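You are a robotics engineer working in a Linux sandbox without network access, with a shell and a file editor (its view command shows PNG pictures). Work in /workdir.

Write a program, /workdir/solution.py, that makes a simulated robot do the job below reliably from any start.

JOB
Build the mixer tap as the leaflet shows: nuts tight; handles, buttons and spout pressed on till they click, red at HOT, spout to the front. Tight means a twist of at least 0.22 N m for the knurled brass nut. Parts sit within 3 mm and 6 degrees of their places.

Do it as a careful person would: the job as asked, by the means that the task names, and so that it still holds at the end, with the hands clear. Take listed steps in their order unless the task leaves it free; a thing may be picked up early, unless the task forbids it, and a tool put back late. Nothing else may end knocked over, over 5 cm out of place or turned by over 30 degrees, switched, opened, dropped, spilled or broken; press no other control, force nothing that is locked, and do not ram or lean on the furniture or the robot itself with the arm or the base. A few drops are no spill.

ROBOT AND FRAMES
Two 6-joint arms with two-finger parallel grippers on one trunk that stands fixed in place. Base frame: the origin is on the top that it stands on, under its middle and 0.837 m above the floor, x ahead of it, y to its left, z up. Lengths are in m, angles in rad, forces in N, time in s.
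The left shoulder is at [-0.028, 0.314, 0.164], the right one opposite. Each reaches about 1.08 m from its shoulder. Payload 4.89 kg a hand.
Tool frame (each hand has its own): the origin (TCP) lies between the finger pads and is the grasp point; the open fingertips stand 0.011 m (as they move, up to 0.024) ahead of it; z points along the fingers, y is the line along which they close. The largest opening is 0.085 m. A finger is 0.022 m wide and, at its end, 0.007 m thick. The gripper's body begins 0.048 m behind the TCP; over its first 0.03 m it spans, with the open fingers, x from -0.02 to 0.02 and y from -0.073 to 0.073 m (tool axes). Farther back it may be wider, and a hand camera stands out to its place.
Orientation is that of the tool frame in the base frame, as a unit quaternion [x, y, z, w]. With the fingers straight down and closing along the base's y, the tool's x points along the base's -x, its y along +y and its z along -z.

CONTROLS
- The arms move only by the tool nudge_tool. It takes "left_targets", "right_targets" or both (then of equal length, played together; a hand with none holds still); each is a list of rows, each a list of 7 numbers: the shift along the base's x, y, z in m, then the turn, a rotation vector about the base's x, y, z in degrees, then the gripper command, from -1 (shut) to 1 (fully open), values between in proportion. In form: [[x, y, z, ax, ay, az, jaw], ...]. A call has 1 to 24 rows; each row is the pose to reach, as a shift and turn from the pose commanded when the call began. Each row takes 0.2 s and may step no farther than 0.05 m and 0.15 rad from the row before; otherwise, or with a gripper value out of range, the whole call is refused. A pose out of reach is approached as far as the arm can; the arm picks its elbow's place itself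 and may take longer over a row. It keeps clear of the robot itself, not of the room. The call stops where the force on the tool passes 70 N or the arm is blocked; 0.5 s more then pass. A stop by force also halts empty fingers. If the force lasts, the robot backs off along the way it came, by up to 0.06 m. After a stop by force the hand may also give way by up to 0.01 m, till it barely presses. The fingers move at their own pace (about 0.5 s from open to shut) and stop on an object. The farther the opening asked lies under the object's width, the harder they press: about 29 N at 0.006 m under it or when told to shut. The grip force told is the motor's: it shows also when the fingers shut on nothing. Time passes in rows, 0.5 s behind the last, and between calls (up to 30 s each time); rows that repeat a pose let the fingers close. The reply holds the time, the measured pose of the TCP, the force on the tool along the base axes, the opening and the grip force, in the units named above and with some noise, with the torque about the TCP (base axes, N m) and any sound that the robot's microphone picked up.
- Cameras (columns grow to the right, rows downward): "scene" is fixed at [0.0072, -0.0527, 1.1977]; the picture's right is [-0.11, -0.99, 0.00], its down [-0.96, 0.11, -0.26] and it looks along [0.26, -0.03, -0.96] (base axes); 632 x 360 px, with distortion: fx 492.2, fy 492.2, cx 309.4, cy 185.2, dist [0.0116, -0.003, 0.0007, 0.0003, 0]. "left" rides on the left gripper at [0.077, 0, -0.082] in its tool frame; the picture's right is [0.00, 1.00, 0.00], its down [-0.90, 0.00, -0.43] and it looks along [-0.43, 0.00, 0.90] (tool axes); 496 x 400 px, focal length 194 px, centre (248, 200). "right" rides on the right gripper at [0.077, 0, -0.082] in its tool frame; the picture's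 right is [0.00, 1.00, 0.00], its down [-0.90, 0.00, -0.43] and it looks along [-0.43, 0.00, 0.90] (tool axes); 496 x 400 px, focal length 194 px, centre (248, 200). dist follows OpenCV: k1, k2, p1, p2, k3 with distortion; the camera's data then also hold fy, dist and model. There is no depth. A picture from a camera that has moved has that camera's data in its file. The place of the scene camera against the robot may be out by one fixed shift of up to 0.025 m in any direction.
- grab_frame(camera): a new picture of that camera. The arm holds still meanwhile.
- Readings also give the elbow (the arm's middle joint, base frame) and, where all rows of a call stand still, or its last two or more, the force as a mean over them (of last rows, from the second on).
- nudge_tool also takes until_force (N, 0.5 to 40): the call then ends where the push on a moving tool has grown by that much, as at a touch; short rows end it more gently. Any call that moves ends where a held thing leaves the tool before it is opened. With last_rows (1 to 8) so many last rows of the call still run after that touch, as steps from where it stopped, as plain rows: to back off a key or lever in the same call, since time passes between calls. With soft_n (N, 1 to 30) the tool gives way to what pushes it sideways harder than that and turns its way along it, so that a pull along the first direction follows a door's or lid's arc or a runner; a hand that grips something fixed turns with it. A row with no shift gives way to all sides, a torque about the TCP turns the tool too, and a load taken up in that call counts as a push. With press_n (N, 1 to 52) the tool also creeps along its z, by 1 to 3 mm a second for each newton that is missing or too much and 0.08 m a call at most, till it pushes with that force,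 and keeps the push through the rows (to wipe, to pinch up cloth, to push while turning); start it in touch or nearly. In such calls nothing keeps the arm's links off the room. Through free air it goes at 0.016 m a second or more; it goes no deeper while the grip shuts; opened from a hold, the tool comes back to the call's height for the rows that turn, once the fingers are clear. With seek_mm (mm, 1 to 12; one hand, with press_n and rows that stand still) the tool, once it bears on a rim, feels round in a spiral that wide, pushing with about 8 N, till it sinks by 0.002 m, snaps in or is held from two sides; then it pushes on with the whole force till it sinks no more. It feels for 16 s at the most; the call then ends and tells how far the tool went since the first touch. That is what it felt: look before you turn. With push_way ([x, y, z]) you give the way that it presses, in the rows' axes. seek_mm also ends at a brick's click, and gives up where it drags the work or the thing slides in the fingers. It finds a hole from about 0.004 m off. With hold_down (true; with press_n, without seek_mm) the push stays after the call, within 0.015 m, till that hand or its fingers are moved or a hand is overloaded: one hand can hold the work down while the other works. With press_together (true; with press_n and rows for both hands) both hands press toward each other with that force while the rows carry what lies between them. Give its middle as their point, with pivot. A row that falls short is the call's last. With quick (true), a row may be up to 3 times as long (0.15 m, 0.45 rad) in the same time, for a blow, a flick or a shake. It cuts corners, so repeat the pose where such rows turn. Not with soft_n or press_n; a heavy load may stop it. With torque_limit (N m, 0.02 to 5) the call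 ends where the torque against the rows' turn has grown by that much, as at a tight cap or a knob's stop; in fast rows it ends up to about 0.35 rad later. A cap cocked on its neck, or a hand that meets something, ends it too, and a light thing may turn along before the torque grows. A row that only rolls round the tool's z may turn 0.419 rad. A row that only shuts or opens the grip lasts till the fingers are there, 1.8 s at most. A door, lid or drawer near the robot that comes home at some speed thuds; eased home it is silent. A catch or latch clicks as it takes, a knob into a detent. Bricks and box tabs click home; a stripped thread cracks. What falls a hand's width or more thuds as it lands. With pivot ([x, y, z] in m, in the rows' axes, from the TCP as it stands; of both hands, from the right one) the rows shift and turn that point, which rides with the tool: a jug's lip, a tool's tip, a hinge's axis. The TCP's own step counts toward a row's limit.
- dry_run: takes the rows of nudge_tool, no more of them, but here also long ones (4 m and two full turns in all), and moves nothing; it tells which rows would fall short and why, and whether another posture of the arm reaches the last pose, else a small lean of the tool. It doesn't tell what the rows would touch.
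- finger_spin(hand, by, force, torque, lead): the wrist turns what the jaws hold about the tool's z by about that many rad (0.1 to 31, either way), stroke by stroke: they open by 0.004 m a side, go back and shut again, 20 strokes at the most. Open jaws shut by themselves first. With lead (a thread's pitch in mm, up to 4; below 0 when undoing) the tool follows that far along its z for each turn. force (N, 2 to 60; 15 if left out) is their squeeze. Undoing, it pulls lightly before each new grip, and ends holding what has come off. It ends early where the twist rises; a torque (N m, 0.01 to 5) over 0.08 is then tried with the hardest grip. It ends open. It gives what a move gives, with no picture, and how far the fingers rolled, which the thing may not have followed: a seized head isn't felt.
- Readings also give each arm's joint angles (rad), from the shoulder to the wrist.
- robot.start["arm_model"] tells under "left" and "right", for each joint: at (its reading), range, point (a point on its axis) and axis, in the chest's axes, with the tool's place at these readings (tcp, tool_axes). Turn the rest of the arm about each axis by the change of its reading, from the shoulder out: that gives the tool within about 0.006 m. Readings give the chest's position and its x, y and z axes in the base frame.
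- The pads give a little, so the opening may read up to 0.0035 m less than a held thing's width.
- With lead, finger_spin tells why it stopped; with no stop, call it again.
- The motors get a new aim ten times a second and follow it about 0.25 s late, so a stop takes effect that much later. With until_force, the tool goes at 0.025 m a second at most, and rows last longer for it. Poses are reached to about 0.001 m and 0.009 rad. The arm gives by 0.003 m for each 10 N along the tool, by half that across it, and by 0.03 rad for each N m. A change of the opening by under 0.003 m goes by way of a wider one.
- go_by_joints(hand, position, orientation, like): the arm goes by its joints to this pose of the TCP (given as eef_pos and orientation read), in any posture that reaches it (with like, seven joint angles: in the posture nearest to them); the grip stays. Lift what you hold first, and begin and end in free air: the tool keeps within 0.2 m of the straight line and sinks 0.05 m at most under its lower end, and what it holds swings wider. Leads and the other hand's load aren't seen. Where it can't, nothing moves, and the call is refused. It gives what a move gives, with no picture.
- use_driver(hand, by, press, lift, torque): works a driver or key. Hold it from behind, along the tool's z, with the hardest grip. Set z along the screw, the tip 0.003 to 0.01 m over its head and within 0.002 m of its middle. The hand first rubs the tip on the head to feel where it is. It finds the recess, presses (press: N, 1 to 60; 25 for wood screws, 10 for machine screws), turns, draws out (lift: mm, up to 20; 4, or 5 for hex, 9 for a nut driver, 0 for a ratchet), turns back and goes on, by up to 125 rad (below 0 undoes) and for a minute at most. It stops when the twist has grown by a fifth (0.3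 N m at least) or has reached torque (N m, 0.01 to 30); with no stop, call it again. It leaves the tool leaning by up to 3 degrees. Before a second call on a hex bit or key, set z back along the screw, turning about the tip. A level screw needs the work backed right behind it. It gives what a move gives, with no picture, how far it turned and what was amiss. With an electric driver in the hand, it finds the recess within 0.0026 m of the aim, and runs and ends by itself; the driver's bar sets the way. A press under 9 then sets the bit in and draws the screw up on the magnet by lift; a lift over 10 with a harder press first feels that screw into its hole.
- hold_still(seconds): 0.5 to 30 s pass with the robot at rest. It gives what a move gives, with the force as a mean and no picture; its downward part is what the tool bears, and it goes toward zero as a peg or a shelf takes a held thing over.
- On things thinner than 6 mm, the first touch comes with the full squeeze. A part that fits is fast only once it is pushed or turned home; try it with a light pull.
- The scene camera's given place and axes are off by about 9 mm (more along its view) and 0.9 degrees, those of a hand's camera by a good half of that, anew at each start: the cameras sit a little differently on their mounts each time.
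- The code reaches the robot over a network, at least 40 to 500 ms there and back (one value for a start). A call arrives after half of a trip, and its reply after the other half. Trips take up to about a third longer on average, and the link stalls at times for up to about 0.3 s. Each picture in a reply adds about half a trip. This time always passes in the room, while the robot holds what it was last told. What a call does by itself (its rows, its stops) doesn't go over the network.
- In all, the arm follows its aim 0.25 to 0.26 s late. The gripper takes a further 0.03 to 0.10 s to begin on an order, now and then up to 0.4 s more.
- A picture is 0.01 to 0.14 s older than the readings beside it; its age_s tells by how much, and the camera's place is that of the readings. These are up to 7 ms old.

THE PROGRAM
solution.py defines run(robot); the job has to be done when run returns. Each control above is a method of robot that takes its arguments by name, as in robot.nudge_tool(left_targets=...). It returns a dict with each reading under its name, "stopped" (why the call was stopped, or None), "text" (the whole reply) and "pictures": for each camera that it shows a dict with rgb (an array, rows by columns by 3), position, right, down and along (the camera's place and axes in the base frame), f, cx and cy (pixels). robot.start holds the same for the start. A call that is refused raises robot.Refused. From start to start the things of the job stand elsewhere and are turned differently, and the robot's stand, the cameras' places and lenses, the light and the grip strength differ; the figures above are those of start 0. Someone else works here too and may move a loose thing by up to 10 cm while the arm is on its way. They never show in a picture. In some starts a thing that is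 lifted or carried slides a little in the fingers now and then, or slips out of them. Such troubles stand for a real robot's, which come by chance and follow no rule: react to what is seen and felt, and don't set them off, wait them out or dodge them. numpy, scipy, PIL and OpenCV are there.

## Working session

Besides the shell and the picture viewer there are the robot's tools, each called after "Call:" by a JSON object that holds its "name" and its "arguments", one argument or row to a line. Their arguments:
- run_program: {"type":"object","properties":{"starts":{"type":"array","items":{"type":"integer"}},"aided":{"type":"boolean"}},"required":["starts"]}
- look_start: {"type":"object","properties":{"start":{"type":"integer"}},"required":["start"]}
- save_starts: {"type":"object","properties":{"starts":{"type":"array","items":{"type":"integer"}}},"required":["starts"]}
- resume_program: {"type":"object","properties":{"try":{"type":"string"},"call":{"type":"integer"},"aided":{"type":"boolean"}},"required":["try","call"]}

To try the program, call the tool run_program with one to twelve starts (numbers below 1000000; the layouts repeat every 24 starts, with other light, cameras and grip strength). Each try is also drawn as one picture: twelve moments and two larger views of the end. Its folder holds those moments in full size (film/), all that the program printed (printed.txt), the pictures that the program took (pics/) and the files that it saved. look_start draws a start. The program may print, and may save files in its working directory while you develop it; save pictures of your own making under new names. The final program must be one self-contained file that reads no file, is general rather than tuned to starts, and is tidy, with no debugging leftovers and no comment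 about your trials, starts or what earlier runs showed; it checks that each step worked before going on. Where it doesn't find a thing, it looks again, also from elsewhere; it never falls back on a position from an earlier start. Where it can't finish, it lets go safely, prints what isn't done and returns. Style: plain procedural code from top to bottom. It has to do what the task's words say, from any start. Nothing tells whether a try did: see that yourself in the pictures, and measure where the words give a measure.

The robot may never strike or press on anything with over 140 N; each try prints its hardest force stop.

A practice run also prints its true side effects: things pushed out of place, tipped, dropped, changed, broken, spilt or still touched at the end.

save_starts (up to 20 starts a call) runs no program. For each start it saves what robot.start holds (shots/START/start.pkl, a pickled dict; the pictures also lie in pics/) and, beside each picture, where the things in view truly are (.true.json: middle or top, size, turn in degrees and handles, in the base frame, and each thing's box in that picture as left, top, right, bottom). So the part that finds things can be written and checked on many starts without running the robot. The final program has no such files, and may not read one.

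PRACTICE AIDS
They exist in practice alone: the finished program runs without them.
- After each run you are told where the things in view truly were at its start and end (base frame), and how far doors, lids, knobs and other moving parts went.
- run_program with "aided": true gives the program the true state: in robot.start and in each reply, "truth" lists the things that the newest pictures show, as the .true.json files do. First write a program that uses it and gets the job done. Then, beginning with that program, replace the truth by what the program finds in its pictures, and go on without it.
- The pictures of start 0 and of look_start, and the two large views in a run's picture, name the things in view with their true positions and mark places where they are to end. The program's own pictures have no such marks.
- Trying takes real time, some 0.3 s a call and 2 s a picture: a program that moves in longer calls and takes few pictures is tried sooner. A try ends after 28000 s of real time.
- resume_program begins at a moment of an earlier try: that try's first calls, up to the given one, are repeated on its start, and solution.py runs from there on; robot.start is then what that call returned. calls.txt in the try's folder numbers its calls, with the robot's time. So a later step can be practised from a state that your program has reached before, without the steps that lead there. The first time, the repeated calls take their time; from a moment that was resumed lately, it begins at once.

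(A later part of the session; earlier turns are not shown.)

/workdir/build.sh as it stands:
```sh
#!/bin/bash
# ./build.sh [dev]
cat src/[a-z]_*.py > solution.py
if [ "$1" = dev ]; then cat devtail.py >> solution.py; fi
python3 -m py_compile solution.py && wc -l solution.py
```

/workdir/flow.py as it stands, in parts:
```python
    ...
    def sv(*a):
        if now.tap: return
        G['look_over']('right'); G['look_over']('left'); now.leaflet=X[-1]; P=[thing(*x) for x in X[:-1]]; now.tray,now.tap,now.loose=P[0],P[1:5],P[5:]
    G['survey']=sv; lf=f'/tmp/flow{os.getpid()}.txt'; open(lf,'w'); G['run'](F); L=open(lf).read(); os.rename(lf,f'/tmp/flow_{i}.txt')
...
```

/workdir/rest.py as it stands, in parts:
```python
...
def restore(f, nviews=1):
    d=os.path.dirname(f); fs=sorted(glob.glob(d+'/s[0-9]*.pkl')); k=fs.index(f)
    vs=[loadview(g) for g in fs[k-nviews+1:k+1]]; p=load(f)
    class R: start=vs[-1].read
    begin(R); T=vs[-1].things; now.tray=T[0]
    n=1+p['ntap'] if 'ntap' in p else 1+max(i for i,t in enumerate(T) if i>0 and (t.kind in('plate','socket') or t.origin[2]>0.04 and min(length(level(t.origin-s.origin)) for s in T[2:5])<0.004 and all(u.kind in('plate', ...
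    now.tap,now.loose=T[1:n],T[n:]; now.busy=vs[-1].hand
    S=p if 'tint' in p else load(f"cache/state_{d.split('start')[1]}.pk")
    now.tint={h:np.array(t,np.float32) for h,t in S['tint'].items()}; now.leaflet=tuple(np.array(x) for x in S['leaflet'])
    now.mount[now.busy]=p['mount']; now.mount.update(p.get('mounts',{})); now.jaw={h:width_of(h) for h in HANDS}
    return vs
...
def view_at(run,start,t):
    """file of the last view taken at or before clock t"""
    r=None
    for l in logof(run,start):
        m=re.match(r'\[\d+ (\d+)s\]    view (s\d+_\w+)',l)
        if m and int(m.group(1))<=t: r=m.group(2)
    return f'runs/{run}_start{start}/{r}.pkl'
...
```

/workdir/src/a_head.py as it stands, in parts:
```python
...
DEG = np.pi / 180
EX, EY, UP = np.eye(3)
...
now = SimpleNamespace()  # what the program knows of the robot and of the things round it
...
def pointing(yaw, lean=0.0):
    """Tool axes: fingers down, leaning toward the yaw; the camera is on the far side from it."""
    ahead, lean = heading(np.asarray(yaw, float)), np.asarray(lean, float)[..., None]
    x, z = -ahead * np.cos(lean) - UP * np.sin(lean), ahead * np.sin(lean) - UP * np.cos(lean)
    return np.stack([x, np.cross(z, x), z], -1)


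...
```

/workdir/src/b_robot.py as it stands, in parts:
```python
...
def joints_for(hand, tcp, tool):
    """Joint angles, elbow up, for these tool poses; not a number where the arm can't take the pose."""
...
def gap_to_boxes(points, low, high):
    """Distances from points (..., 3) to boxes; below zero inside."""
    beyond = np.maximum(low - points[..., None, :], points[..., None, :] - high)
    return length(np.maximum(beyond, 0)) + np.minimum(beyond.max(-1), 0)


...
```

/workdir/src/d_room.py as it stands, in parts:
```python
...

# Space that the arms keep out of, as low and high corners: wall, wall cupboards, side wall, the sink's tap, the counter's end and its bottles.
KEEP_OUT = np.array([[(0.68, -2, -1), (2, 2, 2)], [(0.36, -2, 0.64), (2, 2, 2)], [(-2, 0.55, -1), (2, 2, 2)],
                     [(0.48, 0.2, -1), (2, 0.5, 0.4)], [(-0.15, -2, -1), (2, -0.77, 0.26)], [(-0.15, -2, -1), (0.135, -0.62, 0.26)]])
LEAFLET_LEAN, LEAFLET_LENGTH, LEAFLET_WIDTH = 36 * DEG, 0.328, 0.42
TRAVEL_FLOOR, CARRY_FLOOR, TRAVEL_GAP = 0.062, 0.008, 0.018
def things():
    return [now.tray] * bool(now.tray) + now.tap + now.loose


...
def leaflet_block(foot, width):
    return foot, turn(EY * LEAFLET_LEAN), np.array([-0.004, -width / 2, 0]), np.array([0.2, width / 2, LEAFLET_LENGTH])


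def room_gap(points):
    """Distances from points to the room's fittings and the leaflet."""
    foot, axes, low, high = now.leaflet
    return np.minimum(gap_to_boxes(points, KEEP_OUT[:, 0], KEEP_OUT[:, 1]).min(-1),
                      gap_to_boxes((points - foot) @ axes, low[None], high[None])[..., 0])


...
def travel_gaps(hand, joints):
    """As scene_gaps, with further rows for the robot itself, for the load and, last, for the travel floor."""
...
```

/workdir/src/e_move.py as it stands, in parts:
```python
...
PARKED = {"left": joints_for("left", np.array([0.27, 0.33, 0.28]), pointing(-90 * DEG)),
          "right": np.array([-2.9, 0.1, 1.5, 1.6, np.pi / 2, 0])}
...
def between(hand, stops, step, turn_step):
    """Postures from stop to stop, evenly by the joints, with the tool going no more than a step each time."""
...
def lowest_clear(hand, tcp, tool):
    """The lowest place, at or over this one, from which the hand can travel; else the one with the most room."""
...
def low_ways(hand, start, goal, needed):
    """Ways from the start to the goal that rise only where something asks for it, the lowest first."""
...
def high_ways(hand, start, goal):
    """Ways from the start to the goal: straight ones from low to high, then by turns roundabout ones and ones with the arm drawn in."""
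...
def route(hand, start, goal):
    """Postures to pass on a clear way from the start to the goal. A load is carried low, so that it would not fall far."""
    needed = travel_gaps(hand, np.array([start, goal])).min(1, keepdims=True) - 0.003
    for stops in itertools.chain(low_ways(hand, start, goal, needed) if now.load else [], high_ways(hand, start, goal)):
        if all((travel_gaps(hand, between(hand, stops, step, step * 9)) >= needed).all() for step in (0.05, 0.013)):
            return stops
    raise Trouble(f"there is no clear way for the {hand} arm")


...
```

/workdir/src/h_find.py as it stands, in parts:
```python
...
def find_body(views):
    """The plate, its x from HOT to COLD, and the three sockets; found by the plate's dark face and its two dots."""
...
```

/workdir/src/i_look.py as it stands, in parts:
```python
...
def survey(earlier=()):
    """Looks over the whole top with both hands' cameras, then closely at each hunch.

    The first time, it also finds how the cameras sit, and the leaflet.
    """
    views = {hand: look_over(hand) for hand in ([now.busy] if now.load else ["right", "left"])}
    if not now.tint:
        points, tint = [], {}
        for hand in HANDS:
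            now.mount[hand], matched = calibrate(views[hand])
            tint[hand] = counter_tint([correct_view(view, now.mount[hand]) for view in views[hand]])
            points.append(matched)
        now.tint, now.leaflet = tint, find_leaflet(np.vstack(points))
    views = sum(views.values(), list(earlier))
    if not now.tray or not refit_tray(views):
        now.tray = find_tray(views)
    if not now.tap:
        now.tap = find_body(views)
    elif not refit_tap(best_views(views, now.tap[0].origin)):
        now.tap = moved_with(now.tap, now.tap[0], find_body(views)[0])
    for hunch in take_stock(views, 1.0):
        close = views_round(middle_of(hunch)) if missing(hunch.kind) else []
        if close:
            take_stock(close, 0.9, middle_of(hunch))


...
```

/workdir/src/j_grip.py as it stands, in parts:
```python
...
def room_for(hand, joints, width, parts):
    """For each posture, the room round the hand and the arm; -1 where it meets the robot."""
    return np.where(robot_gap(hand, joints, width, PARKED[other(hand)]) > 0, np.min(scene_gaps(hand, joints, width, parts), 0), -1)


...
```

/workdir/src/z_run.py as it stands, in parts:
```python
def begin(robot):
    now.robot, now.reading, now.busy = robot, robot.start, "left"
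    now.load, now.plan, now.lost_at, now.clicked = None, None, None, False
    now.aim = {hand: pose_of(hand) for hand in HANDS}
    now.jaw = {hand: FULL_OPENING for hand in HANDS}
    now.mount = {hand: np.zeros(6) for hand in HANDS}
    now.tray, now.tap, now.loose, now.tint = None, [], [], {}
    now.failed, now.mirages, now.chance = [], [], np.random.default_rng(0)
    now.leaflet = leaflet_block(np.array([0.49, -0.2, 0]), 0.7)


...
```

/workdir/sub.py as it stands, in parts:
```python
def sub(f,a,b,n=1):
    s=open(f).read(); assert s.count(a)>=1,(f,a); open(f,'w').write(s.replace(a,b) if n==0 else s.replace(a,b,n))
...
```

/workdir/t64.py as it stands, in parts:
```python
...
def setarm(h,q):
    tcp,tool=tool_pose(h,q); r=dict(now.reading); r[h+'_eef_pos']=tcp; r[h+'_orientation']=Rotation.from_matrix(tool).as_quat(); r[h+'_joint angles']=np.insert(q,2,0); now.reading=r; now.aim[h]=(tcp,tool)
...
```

```bash
cd /workdir && python3 - <<'E'
from sub import *
sub('src/e_move.py','''    needed = travel_gaps(hand, np.array([start, goal])).min(1, keepdims=True) - 0.003
    for stops in itertools.chain(low_ways(hand, start, goal, needed) if now.load else [], high_ways(hand, start, goal)):
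        if all((travel_gaps(hand, between(hand, stops, step, step * 9)) >= needed).all() for step in (0.05, 0.013)):
            return stops
''','''    ample = travel_gaps(hand, np.array([start, goal])).min(1, keepdims=True) - 0.003
    for needed in (ample, np.minimum(ample, 0.005)):
        for stops in itertools.chain(low_ways(hand, start, goal, needed) if now.load else [], high_ways(hand, start, goal)):
            if all((travel_gaps(hand, between(hand, stops, step, step * 9)) >= needed).all() for step in (0.05, 0.013)):
                return stops
''')
sub('src/d_room.py','''# Space that the arms keep out of, as low and high corners: wall, wall cupboards, side wall, the sink's tap, the counter's end and its bottles.
KEEP_OUT = np.array([[(0.68, -2, -1), (2, 2, 2)], [(0.36, -2, 0.64), (2, 2, 2)], [(-2, 0.55, -1), (2, 2, 2)],
                     [(0.48, 0.2, -1), (2, 0.5, 0.4)], [(-0.15, -2, -1), (2, -0.77, 0.26)], [(-0.15, -2, -1), (0.135, -0.62, 0.26)]])
''','''# Space that the arms keep out of, as low and high corners: wall, wall cupboards, the sink's tap, the counter's end and its bottles.
KEEP_OUT = np.array([[(0.68, -2, -1), (2, 2, 2)], [(0.36, -2, 0.64), (2, 2, 2)], [(0.48, 0.2, -1), (2, 0.5, 0.4)],
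                     [(-0.15, -2, -1), (2, -0.77, 0.26)], [(-0.15, -2, -1), (0.135, -0.62, 0.26)]])
NEAREST_SIDE_WALL, SIDE_WALL_TO_TRAY = 0.55, 1.0  # the tray stands at the counter's other end
''')
sub('src/d_room.py','''    return np.minimum(gap_to_boxes(points, KEEP_OUT[:, 0], KEEP_OUT[:, 1]).min(-1),
                      gap_to_boxes((points - foot) @ axes, low[None], high[None])[..., 0])
''','''    return np.min([gap_to_boxes(points, KEEP_OUT[:, 0], KEEP_OUT[:, 1]).min(-1), now.side_wall - points[..., 1],
                   gap_to_boxes((points - foot) @ axes, low[None], high[None])[..., 0]], 0)
''')
sub('src/z_run.py','''    now.leaflet = leaflet_block(np.array([0.49, -0.2, 0]), 0.7)
''','''    now.leaflet, now.side_wall = leaflet_block(np.array([0.49, -0.2, 0]), 0.7), NEAREST_SIDE_WALL
''')
sub('src/i_look.py','''    if not now.tap:
        now.tap = find_body(views)
''','''    if not now.tap:
        now.side_wall = max(NEAREST_SIDE_WALL, min(now.tray.origin[1], now.leaflet[0][1] - 0.2) + SIDE_WALL_TO_TRAY)
        now.tap = find_body(views)
''')
sub('flow.py',"now.tray,now.tap,now.loose=P[0],P[1:5],P[5:]","now.tray,now.tap,now.loose=P[0],P[1:5],P[5:]; now.side_wall=max(.55,now.tray.origin[1]+1)")
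sub('rest.py',"now.tray=T[0]\n","now.tray=T[0]; now.side_wall=max(.55,now.tray.origin[1]+1)\n")
E
./build.sh dev; cat > t81.py <<'E'
from t64 import *
import sys
restore(view_at('038',494,1000)); now.load=None; print(now.side_wall)
setarm('right',PARKED['right'])
rng=np.random.default_rng(int(sys.argv[1])); n=bad=0; t0=time.time()
while n<40:
    tcp=np.array([rng.uniform(.08,.5),rng.uniform(-.4,.08),rng.uniform(.03,.2)]); tool=pointing(rng.uniform(0,6.28),rng.choice([0,0,15,35,-35,60,-60])*DEG)
    q=joints_for('left',tcp,tool)
    if np.isnan(q[0]): continue
    qs=joints_for('left',tcp+np.array([0,.04,.08])[:,None]*UP,np.array([tool]*3))
    if np.isnan(qs).any() or room_for('left',qs,.04,things()).min()<0.002: continue
    now.jaw['left']=.04
    top=lowest_clear('left',tcp,tool); q=joints_for('left',top,tool)
    if travel_gaps('left',q[None])[:-1].min()<0: continue
    n+=1
    try: route('left',q,PARKED['left'])
    except Trouble: bad+=1; print('FAIL',np.round(top,2),np.round(q,2))
print(n,bad,time.time()-t0)
E
export OMP_NUM_THREADS=1; python3 t81.py 0 > /tmp/a.txt 2>&1 & python3 t81.py 1 > /tmp/b.txt 2>&1; wait; cat /tmp/a.txt /tmp/b.txt
```

```text
2135 solution.py
0.55
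40 0 9.763091087341309
0.55
40 0 11.667045593261719
```

```bash
cd /workdir && export OMP_NUM_THREADS=1; python3 flow.py "[5]" > /tmp/a.txt 2>&1 & python3 flow.py "[11]" > /tmp/b.txt 2>&1; wait; cat /tmp/a.txt /tmp/b.txt | cut -c1-400; python3 -m pyflakes solution.py 2>/dev/null | head; cp -r src old/src_039
```

```text
The tap is built.
5 6 sim 1145 calls 596 cpu 24 18 [] 
The tap is built.
11 16 sim 1221 calls 642 cpu 29 18 [] 
```

Call:
{"name": "run_program", "arguments": {
  "starts": [600,602,603,604,611,615,618,619,620,621,622,623],
  "aided": true
}}

```text
start 600: the program ran to its end; ended at 2402 s after 1226 calls; force stops 0; side effects: mixer neck is still touched; picture: runs/039_start600/film.png
truly, at the start (base frame, m): mixer body middle [0.263, -0.042, 0.028], turned 22.0 degrees; orange seal middle [0.248, -0.285, 0.022], turned -90.0 degrees; orange seal middle [0.248, -0.345, 0.022], turned -90.0 degrees; orange seal middle [0.248, -0.405, 0.022], turned -90.0 degrees; valve cartridge middle [0.498, -0.222, 0.026], turned -35.0 degrees; bell cover middle [0.216, -0.222, 0.017], turned 90.0 degrees; valve cartridge middle [0.497, -0.554, 0.026], turned -127.0 degrees; bell cover middle [0.474, -0.154, 0.017], turned 55.0 degrees; riser pipe middle [0.443, -0.38, 0.061], turned -90.0 degrees; coil spring middle [0.512, -0.439, 0.03], turned -122.0 degrees; black collar middle [0.188, -0.553, 0.005], turned 112.0 degrees; knurled brass nut middle [0.437, -0.073, 0.007], turned 94.0 degrees; knurled brass nut middle [0.295, -0.439, 0.017], turned 117.0 degrees; knurled brass nut middle [0.189, -0.38, 0.007], turned -123.0 degrees; cross handle middle [0.378, -0.441, 0.025], turned -90.0 degrees; red button middle [0.248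, -0.465, 0.024], turned -90.0 degrees
truly, at the end (base frame, m): mixer body middle [0.263, -0.042, 0.028], turned 23.0 degrees; bell cover middle [0.333, -0.013, 0.063], turned 90.0 degrees; bell cover middle [0.193, -0.071, 0.063], turned 55.0 degrees; riser pipe middle [0.263, -0.041, 0.099], turned -30.0 degrees; coil spring middle [0.263, -0.042, 0.093], turned -61.0 degrees; black collar middle [0.264, -0.041, 0.128], turned -110.0 degrees; knurled brass nut middle [0.263, -0.042, 0.056], turned -101.0 degrees; cross handle middle [0.333, -0.013, 0.096], turned 23.0 degrees; blue button middle [0.333, -0.013, 0.11], turned 45.0 degrees; swan neck middle [0.28, -0.088, 0.218], turned 23.0 degrees; checked cloth middle [0.262, 0.213, 0.01]; blue parts board middle [0.345, -0.403, 0.022], turned -90.0 degrees; mixer tap leaflet middle [0.645, -0.179, 0.133], turned -92.0 degrees
CRASH

start 602: the program ran to its end; ended at 1302 s after 749 calls; force stops 0; side effects: none; picture: runs/039_start602/film.png
truly, at the start (base frame, m): mixer body middle [0.421, -0.139, 0.028], turned 76.0 degrees; orange seal middle [0.232, -0.343, 0.022], turned -87.0 degrees; valve cartridge middle [0.215, -0.261, 0.026], turned -130.0 degrees; bell cover middle [0.299, -0.342, 0.027], turned -16.0 degrees; valve cartridge middle [0.514, -0.586, 0.026], turned -26.0 degrees; bell cover middle [0.366, -0.415, 0.027], turned -87.0 degrees; riser pipe middle [0.432, -0.427, 0.061], turned -87.0 degrees; coil spring middle [0.282, -0.573, 0.04], turned 15.0 degrees; black collar middle [0.513, -0.339, 0.005], turned 45.0 degrees; knurled brass nut middle [0.505, -0.394, 0.007], turned -96.0 degrees; knurled brass nut middle [0.205, -0.636, 0.007], turned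 -154.0 degrees; knurled brass nut middle [0.304, -0.463, 0.017], turned -87.0 degrees; cross handle middle [0.37, -0.491, 0.025], turned -87.0 degrees; red button middle [0.242, -0.522, 0.024], turned -87.0 degrees; cross handle middle [0.375, -0.57, 0.025], turned -87.0 degrees; blue button middle [0.245, -0.582, 0.024], turned -87.0 degrees
truly, at the end (base frame, m): mixer body middle [0.42, -0.139, 0.028], turned 76.0 degrees; orange seal middle [0.42, -0.14, 0.045], turned -43.0 degrees; orange seal middle [0.439, -0.065, 0.045], turned -60.0 degrees; valve cartridge middle [0.401, -0.213, 0.074], turned -114.0 degrees; bell cover middle [0.439, -0.066, 0.063], turned 58.0 degrees; bell cover middle [0.402, -0.213, 0.063], turned -57.0 degrees; riser pipe middle [0.42, -0.139, 0.099], turned -42.0 degrees; coil spring middle [0.421, -0.14, 0.093], turned 90.0 degrees; black collar middle [0.42, -0.138, 0.128], turned 73.0 degrees; knurled brass nut middle [0.402, -0.213, 0.056], turned -81.0 degrees; knurled brass nut middle [0.42, -0.139, 0.056], turned -65.0 degrees; knurled brass nut middle [0.439, -0.066, 0.056], turned -29.0 degrees; cross handle middle [0.439, -0.066, 0.096], turned -14.0 degrees; red button middle [0.402, -0.213, 0.11], turned -13.0 degrees; cross handle middle [0.402, -0.213, 0.096], turned -14.0 degrees; blue button middle [0.439, -0.066, 0.11], turned 19.0 degrees
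truly, parts that move: tap nozzle turns from 0 (shut) to 28 (open) degrees: -0 at the start, -0 to -0 on the way, -0 at the end; tap lever turns from 0 (shut) to 90 (open) degrees: 0 at the start, 0 to 0 on the way, 0 at the end; tap spout turns from 0 (shut) to 60 (open) degrees: -0 at the start, -0 to -0 on the way, -0 at the end; top counter drawer slides from 0 (shut) to 380 (open) mm: 0 at the start, 0 to 0 on the way, 0 at the end
The tap is built.

start 603: the program ran to its end; ended at 1419 s after 789 calls; force stops 0; side effects: none; picture: runs/039_start603/film.png
truly, at the start (base frame, m): mixer body middle [0.344, -0.124, 0.028], turned 93.0 degrees; orange seal middle [0.248, -0.455, 0.022], turned -90.0 degrees; valve cartridge middle [0.502, -0.279, 0.026], turned 123.0 degrees; bell cover middle [0.202, -0.247, 0.017], turned 163.0 degrees; valve cartridge middle [0.514, -0.519, 0.026], turned -118.0 degrees; bell cover middle [0.459, -0.199, 0.017], turned -105.0 degrees; riser pipe middle [0.443, -0.43, 0.061], turned -90.0 degrees; coil spring middle [0.495, -0.461, 0.03], turned -178.0 degrees; black collar middle [0.38, -0.383, 0.015], turned 108.0 degrees; knurled brass nut middle [0.405, -0.3, 0.016], turned 158.0 degrees; knurled brass nut middle [0.29, -0.626, 0.007], turned 141.0 degrees; knurled brass nut middle [0.503, -0.383, 0.007], turned -17.0 degrees; cross handle middle [0.378, -0.491, 0.025], turned -90.0 degrees; red button middle [0.248, -0.515, 0.024], turned -90.0 degrees; cross handle middle [0.378, -0.57, 0.025], turned -90.0 degrees; blue button middle [0.248, -0.575, 0.024], turned -90.0 degrees
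truly, at the end (base frame, m): mixer body middle [0.343, -0.125, 0.028], turned 93.0 degrees; bell cover middle [0.34, -0.049, 0.063], turned -167.0 degrees; valve cartridge middle [0.34, -0.049, 0.074], turned -58.0 degrees; bell cover middle [0.347, -0.2, 0.063], turned -90.0 degrees; riser pipe middle [0.342, -0.124, 0.099], turned -45.0 degrees; coil spring middle [0.342, -0.123, 0.093], turned -133.0 degrees; black collar middle [0.342, -0.124, 0.128], turned 154.0 degrees; knurled brass nut middle [0.343, -0.125, 0.056], turned -106.0 degrees; cross handle middle [0.347, -0.2, 0.096], turned 3.0 degrees; red button middle [0.347, -0.2, 0.11], turned -32.0 degrees; cross handle middle [0.339, -0.049, 0.096], turned 3.0 degrees; blue button middle [0.339, -0.049, 0.11], turned 0.0 degrees; swan neck middle [0.394, -0.122, 0.196], turned 93.0 degrees; tap nozzle middle [0.541, 0.268, 0.211], turned to -0.0 degrees (shut 0.0, open 28.0); checked cloth middle [0.262, 0.163, 0.01]; tap hose middle [0.645, 0.261, 0.346], turned to -0.0 degrees (shut 0.0, open 22.0)
truly, parts that move: tap nozzle turns from 0 (shut) to 28 (open) degrees: -0 at the start, -0 to -0 on the way, -0 at the end; tap hose turns from 0 (shut) to 22 (open) degrees: -0 at the start, -0 to -0 on the way, -0 at the end
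The tap is built.

start 604: the program ran to its end; ended at 1316 s after 752 calls; force stops 0; side effects: none; picture: runs/039_start604/film.png
truly, at the start (base frame, m): mixer body middle [0.322, -0.103, 0.028], turned -94.0 degrees; orange seal middle [0.198, -0.285, 0.022], turned -90.0 degrees; orange seal middle [0.198, -0.345, 0.022], turned -90.0 degrees; orange seal middle [0.198, -0.405, 0.022], turned -90.0 degrees; valve cartridge middle [0.343, -0.343, 0.036], turned 101.0 degrees; bell cover middle [0.162, -0.132, 0.017], turned 42.0 degrees; valve cartridge middle [0.476, -0.521, 0.026], turned -138.0 degrees; bell cover middle [0.429, -0.121, 0.017], turned -86.0 degrees; riser pipe middle [0.393, -0.38, 0.061], turned -90.0 degrees; coil spring middle [0.168, -0.582, 0.03], turned 147.0 degrees; black collar middle [0.288, -0.586, 0.005], turned -102.0 degrees; knurled brass nut middle [0.427, -0.23, 0.007], turned -89.0 degrees; knurled brass nut middle [0.452, -0.302, 0.007], turned 0.0 degrees; knurled brass nut middle [0.478, -0.417, 0.007], turned 179.0 degrees; cross handle middle [0.328, -0.441, 0.025], turned -90.0 degrees; cross handle middle [0.328, -0.52, 0.025], turned -90.0 degrees
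truly, at the end (base frame, m): mixer body middle [0.321, -0.103, 0.028], turned -94.0 degrees; orange seal middle [0.322, -0.103, 0.045], turned -73.0 degrees; orange seal middle [0.315, -0.179, 0.045], turned -75.0 degrees; valve cartridge middle [0.327, -0.027, 0.074], turned 116.0 degrees; bell cover middle [0.326, -0.027, 0.063], turned 42.0 degrees; bell cover middle [0.315, -0.178, 0.063], turned -72.0 degrees; knurled brass nut middle [0.327, -0.027, 0.056], turned -75.0 degrees; knurled brass nut middle [0.321, -0.103, 0.056], turned -170.0 degrees; cross handle middle [0.315, -0.179, 0.096], turned -4.0 degrees; red button middle [0.327, -0.027, 0.11], turned 30.0 degrees; cross handle middle [0.327, -0.027, 0.096], turned -5.0 degrees; blue button middle [0.315, -0.179, 0.11], turned 0.0 degrees; swan neck middle [0.27, -0.099, 0.196], turned -94.0 degrees; tap nozzle middle [0.491, 0.318, 0.211], turned to -0.0 degrees (shut 0.0, open 28.0); checked cloth middle [0.212, 0.213, 0.01]; tap lever middle [0.609, 0.306, 0.123], turned to 0.0 degrees (shut 0.0, open 90.0)
truly, parts that move: tap nozzle turns from 0 (shut) to 28 (open) degrees: -0 at the start, -0 to -0 on the way, -0 at the end; top counter drawer slides from 0 (shut) to 380 (open) mm: 0 at the start, 0 to 0 on the way, 0 at the end; tap lever turns from 0 (shut) to 90 (open) degrees: 0 at the start, 0 to 0 on the way, 0 at the end
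The tap is built.

start 611: the program ran to its end; ended at 1347 s after 777 calls; force stops 0; side effects: none; picture: runs/039_start611/film.png
truly, at the start (base frame, m): mixer body middle [0.248, 0.023, 0.028], turned -175.0 degrees; valve cartridge middle [0.36, -0.082, 0.026], turned -88.0 degrees; bell cover middle [0.456, 0.03, 0.017], turned 128.0 degrees; valve cartridge middle [0.502, -0.373, 0.026], turned -21.0 degrees; bell cover middle [0.377, -0.315, 0.027], turned -90.0 degrees; riser pipe middle [0.442, -0.33, 0.061], turned -90.0 degrees; coil spring middle [0.197, -0.445, 0.03], turned 22.0 degrees; black collar middle [0.531, -0.439, 0.005], turned -123.0 degrees; knurled brass nut middle [0.472, -0.257, 0.017], turned 69.0 degrees; knurled brass nut middle [0.204, -0.304, 0.014], turned 76.0 degrees; knurled brass nut middle [0.207, -0.119, 0.007], turned -111.0 degrees; cross handle middle [0.377, -0.391, 0.025], turned -90.0 degrees; red button middle [0.247, -0.415, 0.024], turned -90.0 degrees; cross handle middle [0.377, -0.47, 0.025], turned -90.0 degrees; blue button middle [0.247, -0.475, 0.024], turned -90.0 degrees; swan neck middle [0.442, -0.434, 0.072], turned 0.0 degrees
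truly, at the end (base frame, m): mixer body middle [0.247, 0.023, 0.028], turned -175.0 degrees; bell cover middle [0.172, 0.016, 0.063], turned 113.0 degrees; bell cover middle [0.323, 0.028, 0.063], turned -60.0 degrees; riser pipe middle [0.247, 0.023, 0.099], turned -30.0 degrees; coil spring middle [0.247, 0.024, 0.093], turned 72.0 degrees; black collar middle [0.247, 0.024, 0.128], turned -45.0 degrees; knurled brass nut middle [0.247, 0.023, 0.056], turned 66.0 degrees; cross handle middle [0.323, 0.029, 0.096], turned -85.0 degrees; red button middle [0.323, 0.029, 0.11], turned -60.0 degrees; cross handle middle [0.171, 0.017, 0.096], turned 5.0 degrees; blue button middle [0.171, 0.017, 0.11], turned -75.0 degrees; swan neck middle [0.243, 0.074, 0.196], turned -175.0 degrees; checked cloth middle [0.262, 0.263, 0.01]; tap nozzle middle [0.541, 0.368, 0.211], turned to -0.0 degrees (shut 0.0, open 28.0); tap hose middle [0.645, 0.361, 0.346], turned to -0.0 degrees (shut 0.0, open 22.0); tap lever middle [0.659, 0.355, 0.123], turned to 0.0 degrees (shut 0.0, open 90.0)
truly, parts that move: tap nozzle turns from 0 (shut) to 28 (open) degrees: -0 at the start, -0 to -0 on the way, -0 at the end; top counter drawer slides from 0 (shut) to 380 (open) mm: 0 at the start, 0 to 0 on the way, 0 at the end; tap hose turns from 0 (shut) to 22 (open) degrees: -0 at the start, -0 to -0 on the way, -0 at the end; tap lever turns from 0 (shut) to 90 (open) degrees: 0 at the start, 0 to 0 on the way, 0 at the end
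The tap is built.

start 615: the program ran to its end; ended at 2401 s after 1089 calls; force stops 0; side effects: mixer neck on the floor; picture: runs/039_start615/film.png
truly, at the start (base frame, m): mixer body middle [0.287, -0.129, 0.028], turned -98.0 degrees; orange seal middle [0.247, -0.335, 0.022], turned -90.0 degrees; orange seal middle [0.247, -0.395, 0.022], turned -90.0 degrees; orange seal middle [0.247, -0.455, 0.022], turned -90.0 degrees; valve cartridge middle [0.188, -0.289, 0.026], turned -57.0 degrees; bell cover middle [0.502, -0.36, 0.017], turned -63.0 degrees; valve cartridge middle [0.488, -0.517, 0.027], turned 93.0 degrees; bell cover middle [0.186, -0.477, 0.017], turned 131.0 degrees; riser pipe middle [0.442, -0.43, 0.061], turned -90.0 degrees; coil spring middle [0.31, -0.486, 0.04], turned 65.0 degrees; black collar middle [0.205, -0.396, 0.011], turned 53.0 degrees; knurled brass nut middle [0.497, -0.463, 0.007], turned 63.0 degrees; knurled brass nut middle [0.459, -0.208, 0.007], turned -141.0 degrees; knurled brass nut middle [0.347, -0.633, 0.007], turned 88.0 degrees; cross handle middle [0.377, -0.491, 0.025], turned -90.0 degrees; red button middle [0.247, -0.515, 0.024], turned -90.0 degrees
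truly, at the end (base frame, m): mixer body middle [0.285, -0.13, 0.028], turned -98.0 degrees; bell cover middle [0.296, -0.055, 0.063], turned -18.0 degrees; bell cover middle [0.275, -0.205, 0.063], turned 35.0 degrees; riser pipe middle [0.285, -0.13, 0.099], turned -30.0 degrees; coil spring middle [0.285, -0.13, 0.093], turned 142.0 degrees; black collar middle [0.285, -0.129, 0.128], turned 80.0 degrees; knurled brass nut middle [0.285, -0.13, 0.056], turned 160.0 degrees; cross handle middle [0.296, -0.054, 0.096], turned -7.0 degrees; red button middle [0.296, -0.054, 0.11], turned -44.0 degrees; cross handle middle [0.275, -0.205, 0.096], turned -8.0 degrees; blue button middle [0.275, -0.205, 0.11], turned -15.0 degrees; blue parts board middle [0.345, -0.455, 0.022], turned -90.0 degrees; tap nozzle middle [0.541, 0.268, 0.211], turned to -0.0 degrees (shut 0.0, open 28.0); checked cloth middle [0.262, 0.163, 0.01]; sink plug middle [0.105, -0.725, 0.014], turned -90.0 degrees; cleaner spray head middle [0.092, -0.829, 0.116], turned -20.0 degrees
truly, parts that move: tap nozzle turns from 0 (shut) to 28 (open) degrees: -0 at the start, -0 to -0 on the way, -0 at the end; top counter drawer slides from 0 (shut) to 380 (open) mm: 0 at the start, 0 to 0 on the way, 0 at the end
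CRASH

start 618: the program ran to its end; ended at 2011 s after 1051 calls; force stops 0; side effects: none; picture: runs/039_start618/film.png
truly, at the start (base frame, m): mixer body middle [0.289, -0.072, 0.028], turned -43.0 degrees; orange seal middle [0.248, -0.335, 0.022], turned -90.0 degrees; orange seal middle [0.248, -0.395, 0.022], turned -90.0 degrees; orange seal middle [0.248, -0.455, 0.022], turned -90.0 degrees; valve cartridge middle [0.19, -0.383, 0.026], turned -130.0 degrees; bell cover middle [0.294, -0.251, 0.017], turned 50.0 degrees; valve cartridge middle [0.288, -0.328, 0.036], turned 65.0 degrees; bell cover middle [0.215, -0.252, 0.017], turned 74.0 degrees; riser pipe middle [0.443, -0.43, 0.061], turned -90.0 degrees; coil spring middle [0.327, -0.431, 0.04], turned -17.0 degrees; black collar middle [0.564, -0.51, 0.005], turned -125.0 degrees; knurled brass nut middle [0.495, -0.479, 0.007], turned 134.0 degrees; knurled brass nut middle [0.473, -0.256, 0.007], turned 121.0 degrees; knurled brass nut middle [0.474, -0.364, 0.017], turned 172.0 degrees; cross handle middle [0.378, -0.491, 0.025], turned -90.0 degrees; red button middle [0.248, -0.515, 0.024], turned -90.0 degrees
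truly, at the end (base frame, m): mixer body middle [0.289, -0.072, 0.028], turned -43.0 degrees; bell cover middle [0.233, -0.02, 0.063], turned 79.0 degrees; bell cover middle [0.345, -0.124, 0.063], turned 89.0 degrees; riser pipe middle [0.288, -0.072, 0.099], turned -30.0 degrees; coil spring middle [0.287, -0.073, 0.093], turned 43.0 degrees; black collar middle [0.288, -0.072, 0.128], turned -66.0 degrees; knurled brass nut middle [0.289, -0.072, 0.056], turned 164.0 degrees; cross handle middle [0.233, -0.021, 0.095], turned -42.0 degrees; red button middle [0.233, -0.021, 0.11], turned 4.0 degrees; cross handle middle [0.344, -0.124, 0.095], turned -43.0 degrees; swan neck middle [0.254, -0.11, 0.196], turned -42.0 degrees; tap nozzle middle [0.541, 0.268, 0.211], turned to -0.0 degrees (shut 0.0, open 28.0); checked cloth middle [0.262, 0.163, 0.01]; tap hose middle [0.645, 0.261, 0.346], turned to -0.0 degrees (shut 0.0, open 22.0); tap spout middle [0.699, 0.254, 0.238], turned to -0.0 degrees (shut 0.0, open 60.0)
truly, parts that move: tap nozzle turns from 0 (shut) to 28 (open) degrees: -0 at the start, -0 to -0 on the way, -0 at the end; top counter drawer slides from 0 (shut) to 380 (open) mm: 0 at the start, 0 to 0 on the way, 0 at the end; tap hose turns from 0 (shut) to 22 (open) degrees: -0 at the start, -0 to -0 on the way, -0 at the end; tap spout turns from 0 (shut) to 60 (open) degrees: -0 at the start, -0 to -0 on the way, -0 at the end
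The tap is built.

start 619: the program ran to its end; ended at 1874 s after 1017 calls; force stops 0; side effects: none; picture: runs/039_start619/film.png
truly, at the start (base frame, m): mixer body middle [0.371, -0.144, 0.028], turned 2.0 degrees; orange seal middle [0.247, -0.335, 0.022], turned -90.0 degrees; orange seal middle [0.247, -0.395, 0.022], turned -90.0 degrees; orange seal middle [0.247, -0.455, 0.022], turned -90.0 degrees; valve cartridge middle [0.192, -0.212, 0.026], turned 178.0 degrees; bell cover middle [0.185, -0.552, 0.017], turned -100.0 degrees; valve cartridge middle [0.459, -0.349, 0.036], turned 90.0 degrees; bell cover middle [0.498, -0.275, 0.017], turned -72.0 degrees; riser pipe middle [0.442, -0.43, 0.061], turned -90.0 degrees; coil spring middle [0.497, -0.481, 0.03], turned 75.0 degrees; black collar middle [0.56, -0.488, 0.005], turned -11.0 degrees; knurled brass nut middle [0.192, -0.466, 0.007], turned 136.0 degrees; knurled brass nut middle [0.287, -0.627, 0.007], turned 12.0 degrees; knurled brass nut middle [0.366, -0.308, 0.017], turned -24.0 degrees; cross handle middle [0.377, -0.491, 0.025], turned -90.0 degrees; red button middle [0.247, -0.515, 0.024], turned -90.0 degrees
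truly, at the end (base frame, m): mixer body middle [0.371, -0.145, 0.028], turned 2.0 degrees; bell cover middle [0.447, -0.142, 0.063], turned -9.0 degrees; bell cover middle [0.295, -0.146, 0.063], turned -43.0 degrees; riser pipe middle [0.372, -0.145, 0.099], turned -45.0 degrees; coil spring middle [0.373, -0.144, 0.093], turned 121.0 degrees; black collar middle [0.372, -0.145, 0.128], turned 31.0 degrees; knurled brass nut middle [0.371, -0.145, 0.056], turned -166.0 degrees; cross handle middle [0.447, -0.142, 0.095], turned 2.0 degrees; red button middle [0.295, -0.147, 0.11], turned 15.0 degrees; cross handle middle [0.295, -0.147, 0.095], turned 2.0 degrees; blue button middle [0.447, -0.142, 0.11], turned 30.0 degrees; swan neck middle [0.373, -0.196, 0.196], turned 2.0 degrees; tap nozzle middle [0.541, 0.268, 0.211], turned to -0.0 degrees (shut 0.0, open 28.0); checked cloth middle [0.262, 0.163, 0.01]; tap hose middle [0.645, 0.261, 0.346], turned to -0.0 degrees (shut 0.0, open 22.0); tap lever middle [0.659, 0.255, 0.123], turned to 0.0 degrees (shut 0.0, open 90.0)
truly, parts that move: tap nozzle turns from 0 (shut) to 28 (open) degrees: -0 at the start, -0 to -0 on the way, -0 at the end; top counter drawer slides from 0 (shut) to 380 (open) mm: 0 at the start, 0 to 0 on the way, 0 at the end; tap hose turns from 0 (shut) to 22 (open) degrees: -0 at the start, -0 to -0 on the way, -0 at the end; tap lever turns from 0 (shut) to 90 (open) degrees: 0 at the start, 0 to 0 on the way, 0 at the end
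The tap is built.

start 620: the program ran to its end; ended at 2195 s after 1161 calls; force stops 0; side effects: none; picture: runs/039_start620/film.png
truly, at the start (base frame, m): mixer body middle [0.249, -0.123, 0.028], turned 1.0 degrees; orange seal middle [0.198, -0.285, 0.022], turned -90.0 degrees; orange seal middle [0.198, -0.345, 0.022], turned -90.0 degrees; orange seal middle [0.198, -0.405, 0.022], turned -90.0 degrees; valve cartridge middle [0.329, -0.033, 0.026], turned -142.0 degrees; bell cover middle [0.453, -0.409, 0.017], turned 117.0 degrees; valve cartridge middle [0.151, -0.291, 0.026], turned -56.0 degrees; bell cover middle [0.448, -0.199, 0.017], turned -159.0 degrees; riser pipe middle [0.393, -0.38, 0.061], turned -90.0 degrees; coil spring middle [0.476, -0.533, 0.03], turned 25.0 degrees; black collar middle [0.24, -0.501, 0.015], turned -121.0 degrees; knurled brass nut middle [0.152, -0.511, 0.013], turned 62.0 degrees; knurled brass nut middle [0.408, -0.106, 0.007], turned -75.0 degrees; knurled brass nut middle [0.242, -0.226, 0.007], turned -68.0 degrees; cross handle middle [0.328, -0.441, 0.025], turned -90.0 degrees; red button middle [0.198, -0.465, 0.024], turned -90.0 degrees
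truly, at the end (base frame, m): mixer body middle [0.249, -0.122, 0.028], turned 1.0 degrees; bell cover middle [0.172, -0.123, 0.063], turned 174.0 degrees; valve cartridge middle [0.325, -0.121, 0.074], turned -42.0 degrees; bell cover middle [0.324, -0.121, 0.063], turned -76.0 degrees; riser pipe middle [0.25, -0.122, 0.099], turned -88.0 degrees; coil spring middle [0.249, -0.123, 0.093], turned 114.0 degrees; black collar middle [0.249, -0.122, 0.128], turned -30.0 degrees; knurled brass nut middle [0.249, -0.122, 0.056], turned 142.0 degrees; cross handle middle [0.173, -0.123, 0.096], turned -89.0 degrees; red button middle [0.173, -0.123, 0.11], turned 30.0 degrees; cross handle middle [0.325, -0.121, 0.096], turned 1.0 degrees; blue button middle [0.325, -0.121, 0.11], turned 15.0 degrees; swan neck middle [0.25, -0.173, 0.196], turned 1.0 degrees; tap nozzle middle [0.491, 0.318, 0.211], turned to -0.0 degrees (shut 0.0, open 28.0); checked cloth middle [0.212, 0.213, 0.01]; tap hose middle [0.595, 0.311, 0.346], turned to -0.0 degrees (shut 0.0, open 22.0)
truly, parts that move: tap nozzle turns from 0 (shut) to 28 (open) degrees: -0 at the start, -0 to -0 on the way, -0 at the end; tap hose turns from 0 (shut) to 22 (open) degrees: -0 at the start, -0 to -0 on the way, -0 at the end
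The tap is built.

start 621: the program ran to its end; ended at 1516 s after 789 calls; force stops 0; side effects: none; picture: runs/039_start621/film.png
truly, at the start (base frame, m): mixer body middle [0.357, -0.038, 0.028], turned -97.0 degrees; orange seal middle [0.247, -0.235, 0.022], turned -90.0 degrees; orange seal middle [0.247, -0.295, 0.022], turned -90.0 degrees; orange seal middle [0.247, -0.355, 0.022], turned -90.0 degrees; valve cartridge middle [0.22, -0.181, 0.026], turned -52.0 degrees; bell cover middle [0.465, -0.194, 0.023], turned 91.0 degrees; valve cartridge middle [0.508, -0.257, 0.026], turned 168.0 degrees; bell cover middle [0.512, -0.433, 0.017], turned 115.0 degrees; riser pipe middle [0.442, -0.33, 0.061], turned -90.0 degrees; coil spring middle [0.504, -0.509, 0.03], turned -144.0 degrees; black collar middle [0.456, -0.536, 0.005], turned 164.0 degrees; knurled brass nut middle [0.185, -0.293, 0.007], turned -132.0 degrees; knurled brass nut middle [0.227, -0.123, 0.007], turned -179.0 degrees; knurled brass nut middle [0.186, -0.367, 0.007], turned 30.0 degrees; cross handle middle [0.377, -0.391, 0.025], turned -90.0 degrees; red button middle [0.247, -0.415, 0.024], turned -90.0 degrees
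truly, at the end (base frame, m): mixer body middle [0.356, -0.037, 0.028], turned -97.0 degrees; bell cover middle [0.347, -0.114, 0.063], turned 141.0 degrees; bell cover middle [0.366, 0.039, 0.063], turned 175.0 degrees; riser pipe middle [0.356, -0.038, 0.099], turned -75.0 degrees; coil spring middle [0.356, -0.037, 0.093], turned -87.0 degrees; knurled brass nut middle [0.356, -0.037, 0.056], turned 58.0 degrees; cross handle middle [0.365, 0.038, 0.096], turned -97.0 degrees; red button middle [0.365, 0.038, 0.11], turned -60.0 degrees; cross handle middle [0.347, -0.113, 0.096], turned -7.0 degrees; blue button middle [0.347, -0.113, 0.11], turned -91.0 degrees; swan neck middle [0.305, -0.031, 0.196], turned -97.0 degrees; checked cloth middle [0.262, 0.263, 0.01]; tap nozzle middle [0.541, 0.368, 0.211], turned to -0.0 degrees (shut 0.0, open 28.0); tap hose middle [0.645, 0.361, 0.346], turned to -0.0 degrees (shut 0.0, open 22.0); tap lever middle [0.659, 0.355, 0.123], turned to 0.0 degrees (shut 0.0, open 90.0); tap spout middle [0.699, 0.354, 0.238], turned to -0.0 degrees (shut 0.0, open 60.0)
truly, parts that move: tap nozzle turns from 0 (shut) to 28 (open) degrees: -0 at the start, -0 to -0 on the way, -0 at the end; tap hose turns from 0 (shut) to 22 (open) degrees: -0 at the start, -0 to -0 on the way, -0 at the end; tap lever turns from 0 (shut) to 90 (open) degrees: 0 at the start, 0 to 0 on the way, 0 at the end; tap spout turns from 0 (shut) to 60 (open) degrees: -0 at the start, -0 to -0 on the way, -0 at the end
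The tap is built.

start 622: the program ran to its end; ended at 1940 s after 974 calls; force stops 0; side effects: none; picture: runs/039_start622/film.png
truly, at the start (base frame, m): mixer body middle [0.368, 0.01, 0.028], turned 177.0 degrees; orange seal middle [0.248, -0.235, 0.022], turned -90.0 degrees; orange seal middle [0.248, -0.295, 0.022], turned -90.0 degrees; orange seal middle [0.248, -0.355, 0.022], turned -90.0 degrees; valve cartridge middle [0.313, -0.208, 0.036], turned 15.0 degrees; bell cover middle [0.339, -0.271, 0.027], turned -57.0 degrees; valve cartridge middle [0.532, -0.355, 0.026], turned -38.0 degrees; bell cover middle [0.195, -0.222, 0.022], turned 22.0 degrees; riser pipe middle [0.443, -0.33, 0.061], turned -90.0 degrees; coil spring middle [0.268, -0.533, 0.03], turned -122.0 degrees; black collar middle [0.185, -0.524, 0.005], turned 104.0 degrees; knurled brass nut middle [0.203, -0.357, 0.013], turned 101.0 degrees; knurled brass nut middle [0.506, -0.202, 0.007], turned -55.0 degrees; knurled brass nut middle [0.605, -0.401, 0.007], turned -138.0 degrees; cross handle middle [0.378, -0.391, 0.025], turned -90.0 degrees; red button middle [0.248, -0.415, 0.024], turned -90.0 degrees
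truly, at the end (base frame, m): mixer body middle [0.367, 0.01, 0.028], turned 177.0 degrees; bell cover middle [0.443, 0.005, 0.063], turned -87.0 degrees; bell cover middle [0.292, 0.014, 0.063], turned 49.0 degrees; riser pipe middle [0.368, 0.009, 0.099], turned -75.0 degrees; coil spring middle [0.368, 0.011, 0.093], turned -23.0 degrees; black collar middle [0.367, 0.01, 0.128], turned -152.0 degrees; knurled brass nut middle [0.367, 0.01, 0.056], turned 179.0 degrees; cross handle middle [0.443, 0.005, 0.096], turned -93.0 degrees; red button middle [0.443, 0.005, 0.11], turned -59.0 degrees; cross handle middle [0.291, 0.014, 0.096], turned -3.0 degrees; blue button middle [0.291, 0.014, 0.11], turned -45.0 degrees; swan neck middle [0.37, 0.061, 0.196], turned 177.0 degrees; checked cloth middle [0.262, 0.263, 0.01]; tap nozzle middle [0.541, 0.368, 0.211], turned to -0.0 degrees (shut 0.0, open 28.0); tap hose middle [0.645, 0.361, 0.346], turned to -0.0 degrees (shut 0.0, open 22.0); tap spout middle [0.699, 0.354, 0.238], turned to -0.0 degrees (shut 0.0, open 60.0)
truly, parts that move: tap nozzle turns from 0 (shut) to 28 (open) degrees: -0 at the start, -0 to -0 on the way, -0 at the end; tap hose turns from 0 (shut) to 22 (open) degrees: -0 at the start, -0 to -0 on the way, -0 at the end; tap spout turns from 0 (shut) to 60 (open) degrees: -0 at the start, -0 to -0 on the way, -0 at the end
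The tap is built.

start 623: the program ran to its end; ended at 2401 s after 1334 calls; force stops 0; side effects: mixer spring is still touched; picture: runs/039_start623/film.png
truly, at the start (base frame, m): mixer body middle [0.318, -0.111, 0.028], turned 7.0 degrees; orange seal middle [0.247, -0.335, 0.022], turned -90.0 degrees; orange seal middle [0.247, -0.395, 0.022], turned -90.0 degrees; valve cartridge middle [0.488, -0.555, 0.027], turned 150.0 degrees; bell cover middle [0.424, -0.22, 0.017], turned 4.0 degrees; valve cartridge middle [0.506, -0.385, 0.026], turned 110.0 degrees; bell cover middle [0.377, -0.415, 0.027], turned -90.0 degrees; riser pipe middle [0.442, -0.43, 0.061], turned -90.0 degrees; coil spring middle [0.389, -0.64, 0.03], turned -59.0 degrees; black collar middle [0.504, -0.227, 0.005], turned 180.0 degrees; knurled brass nut middle [0.213, -0.249, 0.007], turned 75.0 degrees; knurled brass nut middle [0.314, -0.236, 0.007], turned 157.0 degrees; knurled brass nut middle [0.198, -0.575, 0.012], turned 157.0 degrees; cross handle middle [0.377, -0.491, 0.025], turned -90.0 degrees; red button middle [0.247, -0.515, 0.024], turned -90.0 degrees; cross handle middle [0.377, -0.57, 0.025], turned -90.0 degrees
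truly, at the end (base frame, m): mixer body middle [0.317, -0.112, 0.028], turned 8.0 degrees; valve cartridge middle [0.392, -0.102, 0.074], turned 172.0 degrees; bell cover middle [0.241, -0.122, 0.063], turned 34.0 degrees; bell cover middle [0.392, -0.101, 0.063], turned -109.0 degrees; riser pipe middle [0.318, -0.111, 0.099], turned -29.0 degrees; coil spring middle [0.317, -0.112, 0.14], turned 32.0 degrees; black collar middle [0.504, -0.227, 0.005], turned 180.0 degrees; knurled brass nut middle [0.317, -0.112, 0.056], turned -120.0 degrees; cross handle middle [0.393, -0.101, 0.096], turned 7.0 degrees; red button middle [0.242, -0.122, 0.11], turned 29.0 degrees; cross handle middle [0.242, -0.122, 0.096], turned 8.0 degrees; blue button middle [0.393, -0.101, 0.11], turned -19.0 degrees; tap nozzle middle [0.541, 0.268, 0.211], turned to -0.0 degrees (shut 0.0, open 28.0); checked cloth middle [0.262, 0.163, 0.01]; mixer tap leaflet middle [0.64, -0.243, 0.133], turned -91.0 degrees; blue parts board middle [0.345, -0.455, 0.022], turned -90.0 degrees
truly, parts that move: tap nozzle turns from 0 (shut) to 28 (open) degrees: -0 at the start, -0 to -0 on the way, -0 at the end
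CRASH
```

```bash
cd /workdir; cat sm.sh; ./sm.sh 039 2>&1 | cut -c1-260 | head -120
```

```text
#!/bin/bash
# ./sm.sh run [starts] : one line per start: steps with clock, troubles
r=$1; shift; S="$@"; [ -z "$S" ] && S=$(ls -d runs/${r}_start* | sed 's/.*start//')
for s in $S; do echo -n "$s: "; awk '/=====/{k=$4 ($5~/button/?"B":""); if(k!=last){t=$2; sub(/s\]/,"",t); printf "%s@%s ", substr(k,1,5), t}; last=k} /TROUBLE/{t=$2; sub(/s\]/,"",t); $1="";$2="";$3=""; gsub(/the | of | is | was /," "); gsub(/ +/," "); printf "<%s%s> ", t, substr($0,1,26)} /SURVEY/{printf "SV "} /SET DOWN/{printf "sd "} /INJECT/{printf "INJ"} /DRAG/{printf "DRAG "} /PERCHED/{printf "perch? "} /Error/{printf "%s ", substr($0,1,60)} /END/{printf "END %s", $2}' runs/${r}_start$s/log.txt; echo; done
600: SV seal@93 cartr@223 riser@321 nut@362 tight@411 nut@503 tight@575 nut@675 tight@748 cover@853 handl@961 redB@1074 blueB@1134 sprin@1191 colla@1272 spout@1342 <1401 spout does not click on> <1473 spout does not click on> <1525 spout does not click on> <15
602: SV seal@85 cartr@223 riser@315 nut@357 tight@407 nut@508 tight@556 nut@656 tight@727 cover@833 handl@932 redB@1023 blueB@1072 sprin@1117 colla@1181 spout@1234 <1300 right arm held up on its > END 1302s]
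603: SV seal@83 cartr@193 riser@276 nut@312 tight@373 nut@466 tight@514 nut@604 sd tight@722 cover@826 handl@930 redB@1155 blueB@1193 sprin@1234 colla@1325 spout@1362 END 1420s]
604: SV seal@81 cartr@226 riser@308 nut@344 tight@388 nut@483 tight@532 nut@630 tight@687 cover@811 handl@901 redB@1031 blueB@1080 sprin@1121 colla@1184 spout@1227 END 1316s]
611: SV seal@83 cartr@202 riser@287 nut@327 tight@373 nut@470 tight@512 nut@601 <615 right arm held up on its > <640 fingers did not get nut> tight@720 cover@814 handl@914 redB@1008 blueB@1065 sprin@1107 colla@1213 spout@1287 END 1347s]
615: SV seal@104 cartr@257 sd riser@412 nut@463 tight@537 nut@645 tight@696 nut@811 tight@891 cover@1083 handl@1219 redB@1530 blueB@1581 sprin@1635 colla@1706 sd spout@1838 <1922 spout does not click on> <1990 spout does not click on> <1994 spout not where it 
618: SV seal@96 cartr@235 riser@336 nut@387 <417 nut has shifted too far i> sd tight@512 nut@606 tight@667 nut@761 <782 a part slipped out finger> tight@904 cover@1017 handl@1144 <1327 handle does not click on> redB@1437 <1493 red button does not click> <1516 
619: SV seal@85 cartr@199 riser@273 nut@316 tight@360 nut@461 tight@512 nut@612 tight@676 cover@817 handl@916 redB@1113 blueB@1155 sprin@1198 colla@1280 spout@1358 <1400 spout met no seat> <1421 spout met no seat> <1442 spout met no seat> sd SV perch? SV <1760
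620: SV seal@83 cartr@218 riser@284 nut@318 tight@360 nut@459 tight@504 nut@592 sd <626 right arm held up on its > sd tight@737 cover@864 <886 a part slipped out finger> sd sd sd sd sd sd <1379 no cover can be got hold > perch? SV sd sd sd sd <1718 a part slip
621: SV seal@93 cartr@228 riser@308 nut@347 tight@411 nut@512 tight@565 nut@661 tight@727 cover@862 <944 cover not where it was> SV handl@1117 redB@1225 blueB@1285 sprin@1327 colla@1401 spout@1454 END 1516s]
622: SV seal@94 cartr@258 riser@366 nut@410 tight@472 nut@570 tight@626 nut@719 <759 fingers did not get nut> tight@842 cover@954 sd handl@1117 redB@1266 blueB@1358 sprin@1403 colla@1484 spout@1555 <1600 spout met no seat> <1622 spout met no seat> <1644 spout 
623: SV seal@81 cartr@190 <252 a part slipped out finger> sd sd <415 a part slipped out finger> DRAG DRAG DRAG sd riser@655 nut@704 tight@747 nut@835 tight@890 nut@985 sd tight@1108 cover@1237 <1256 a part slipped out finger> sd SV sd handl@1597 <2103 handle d
```

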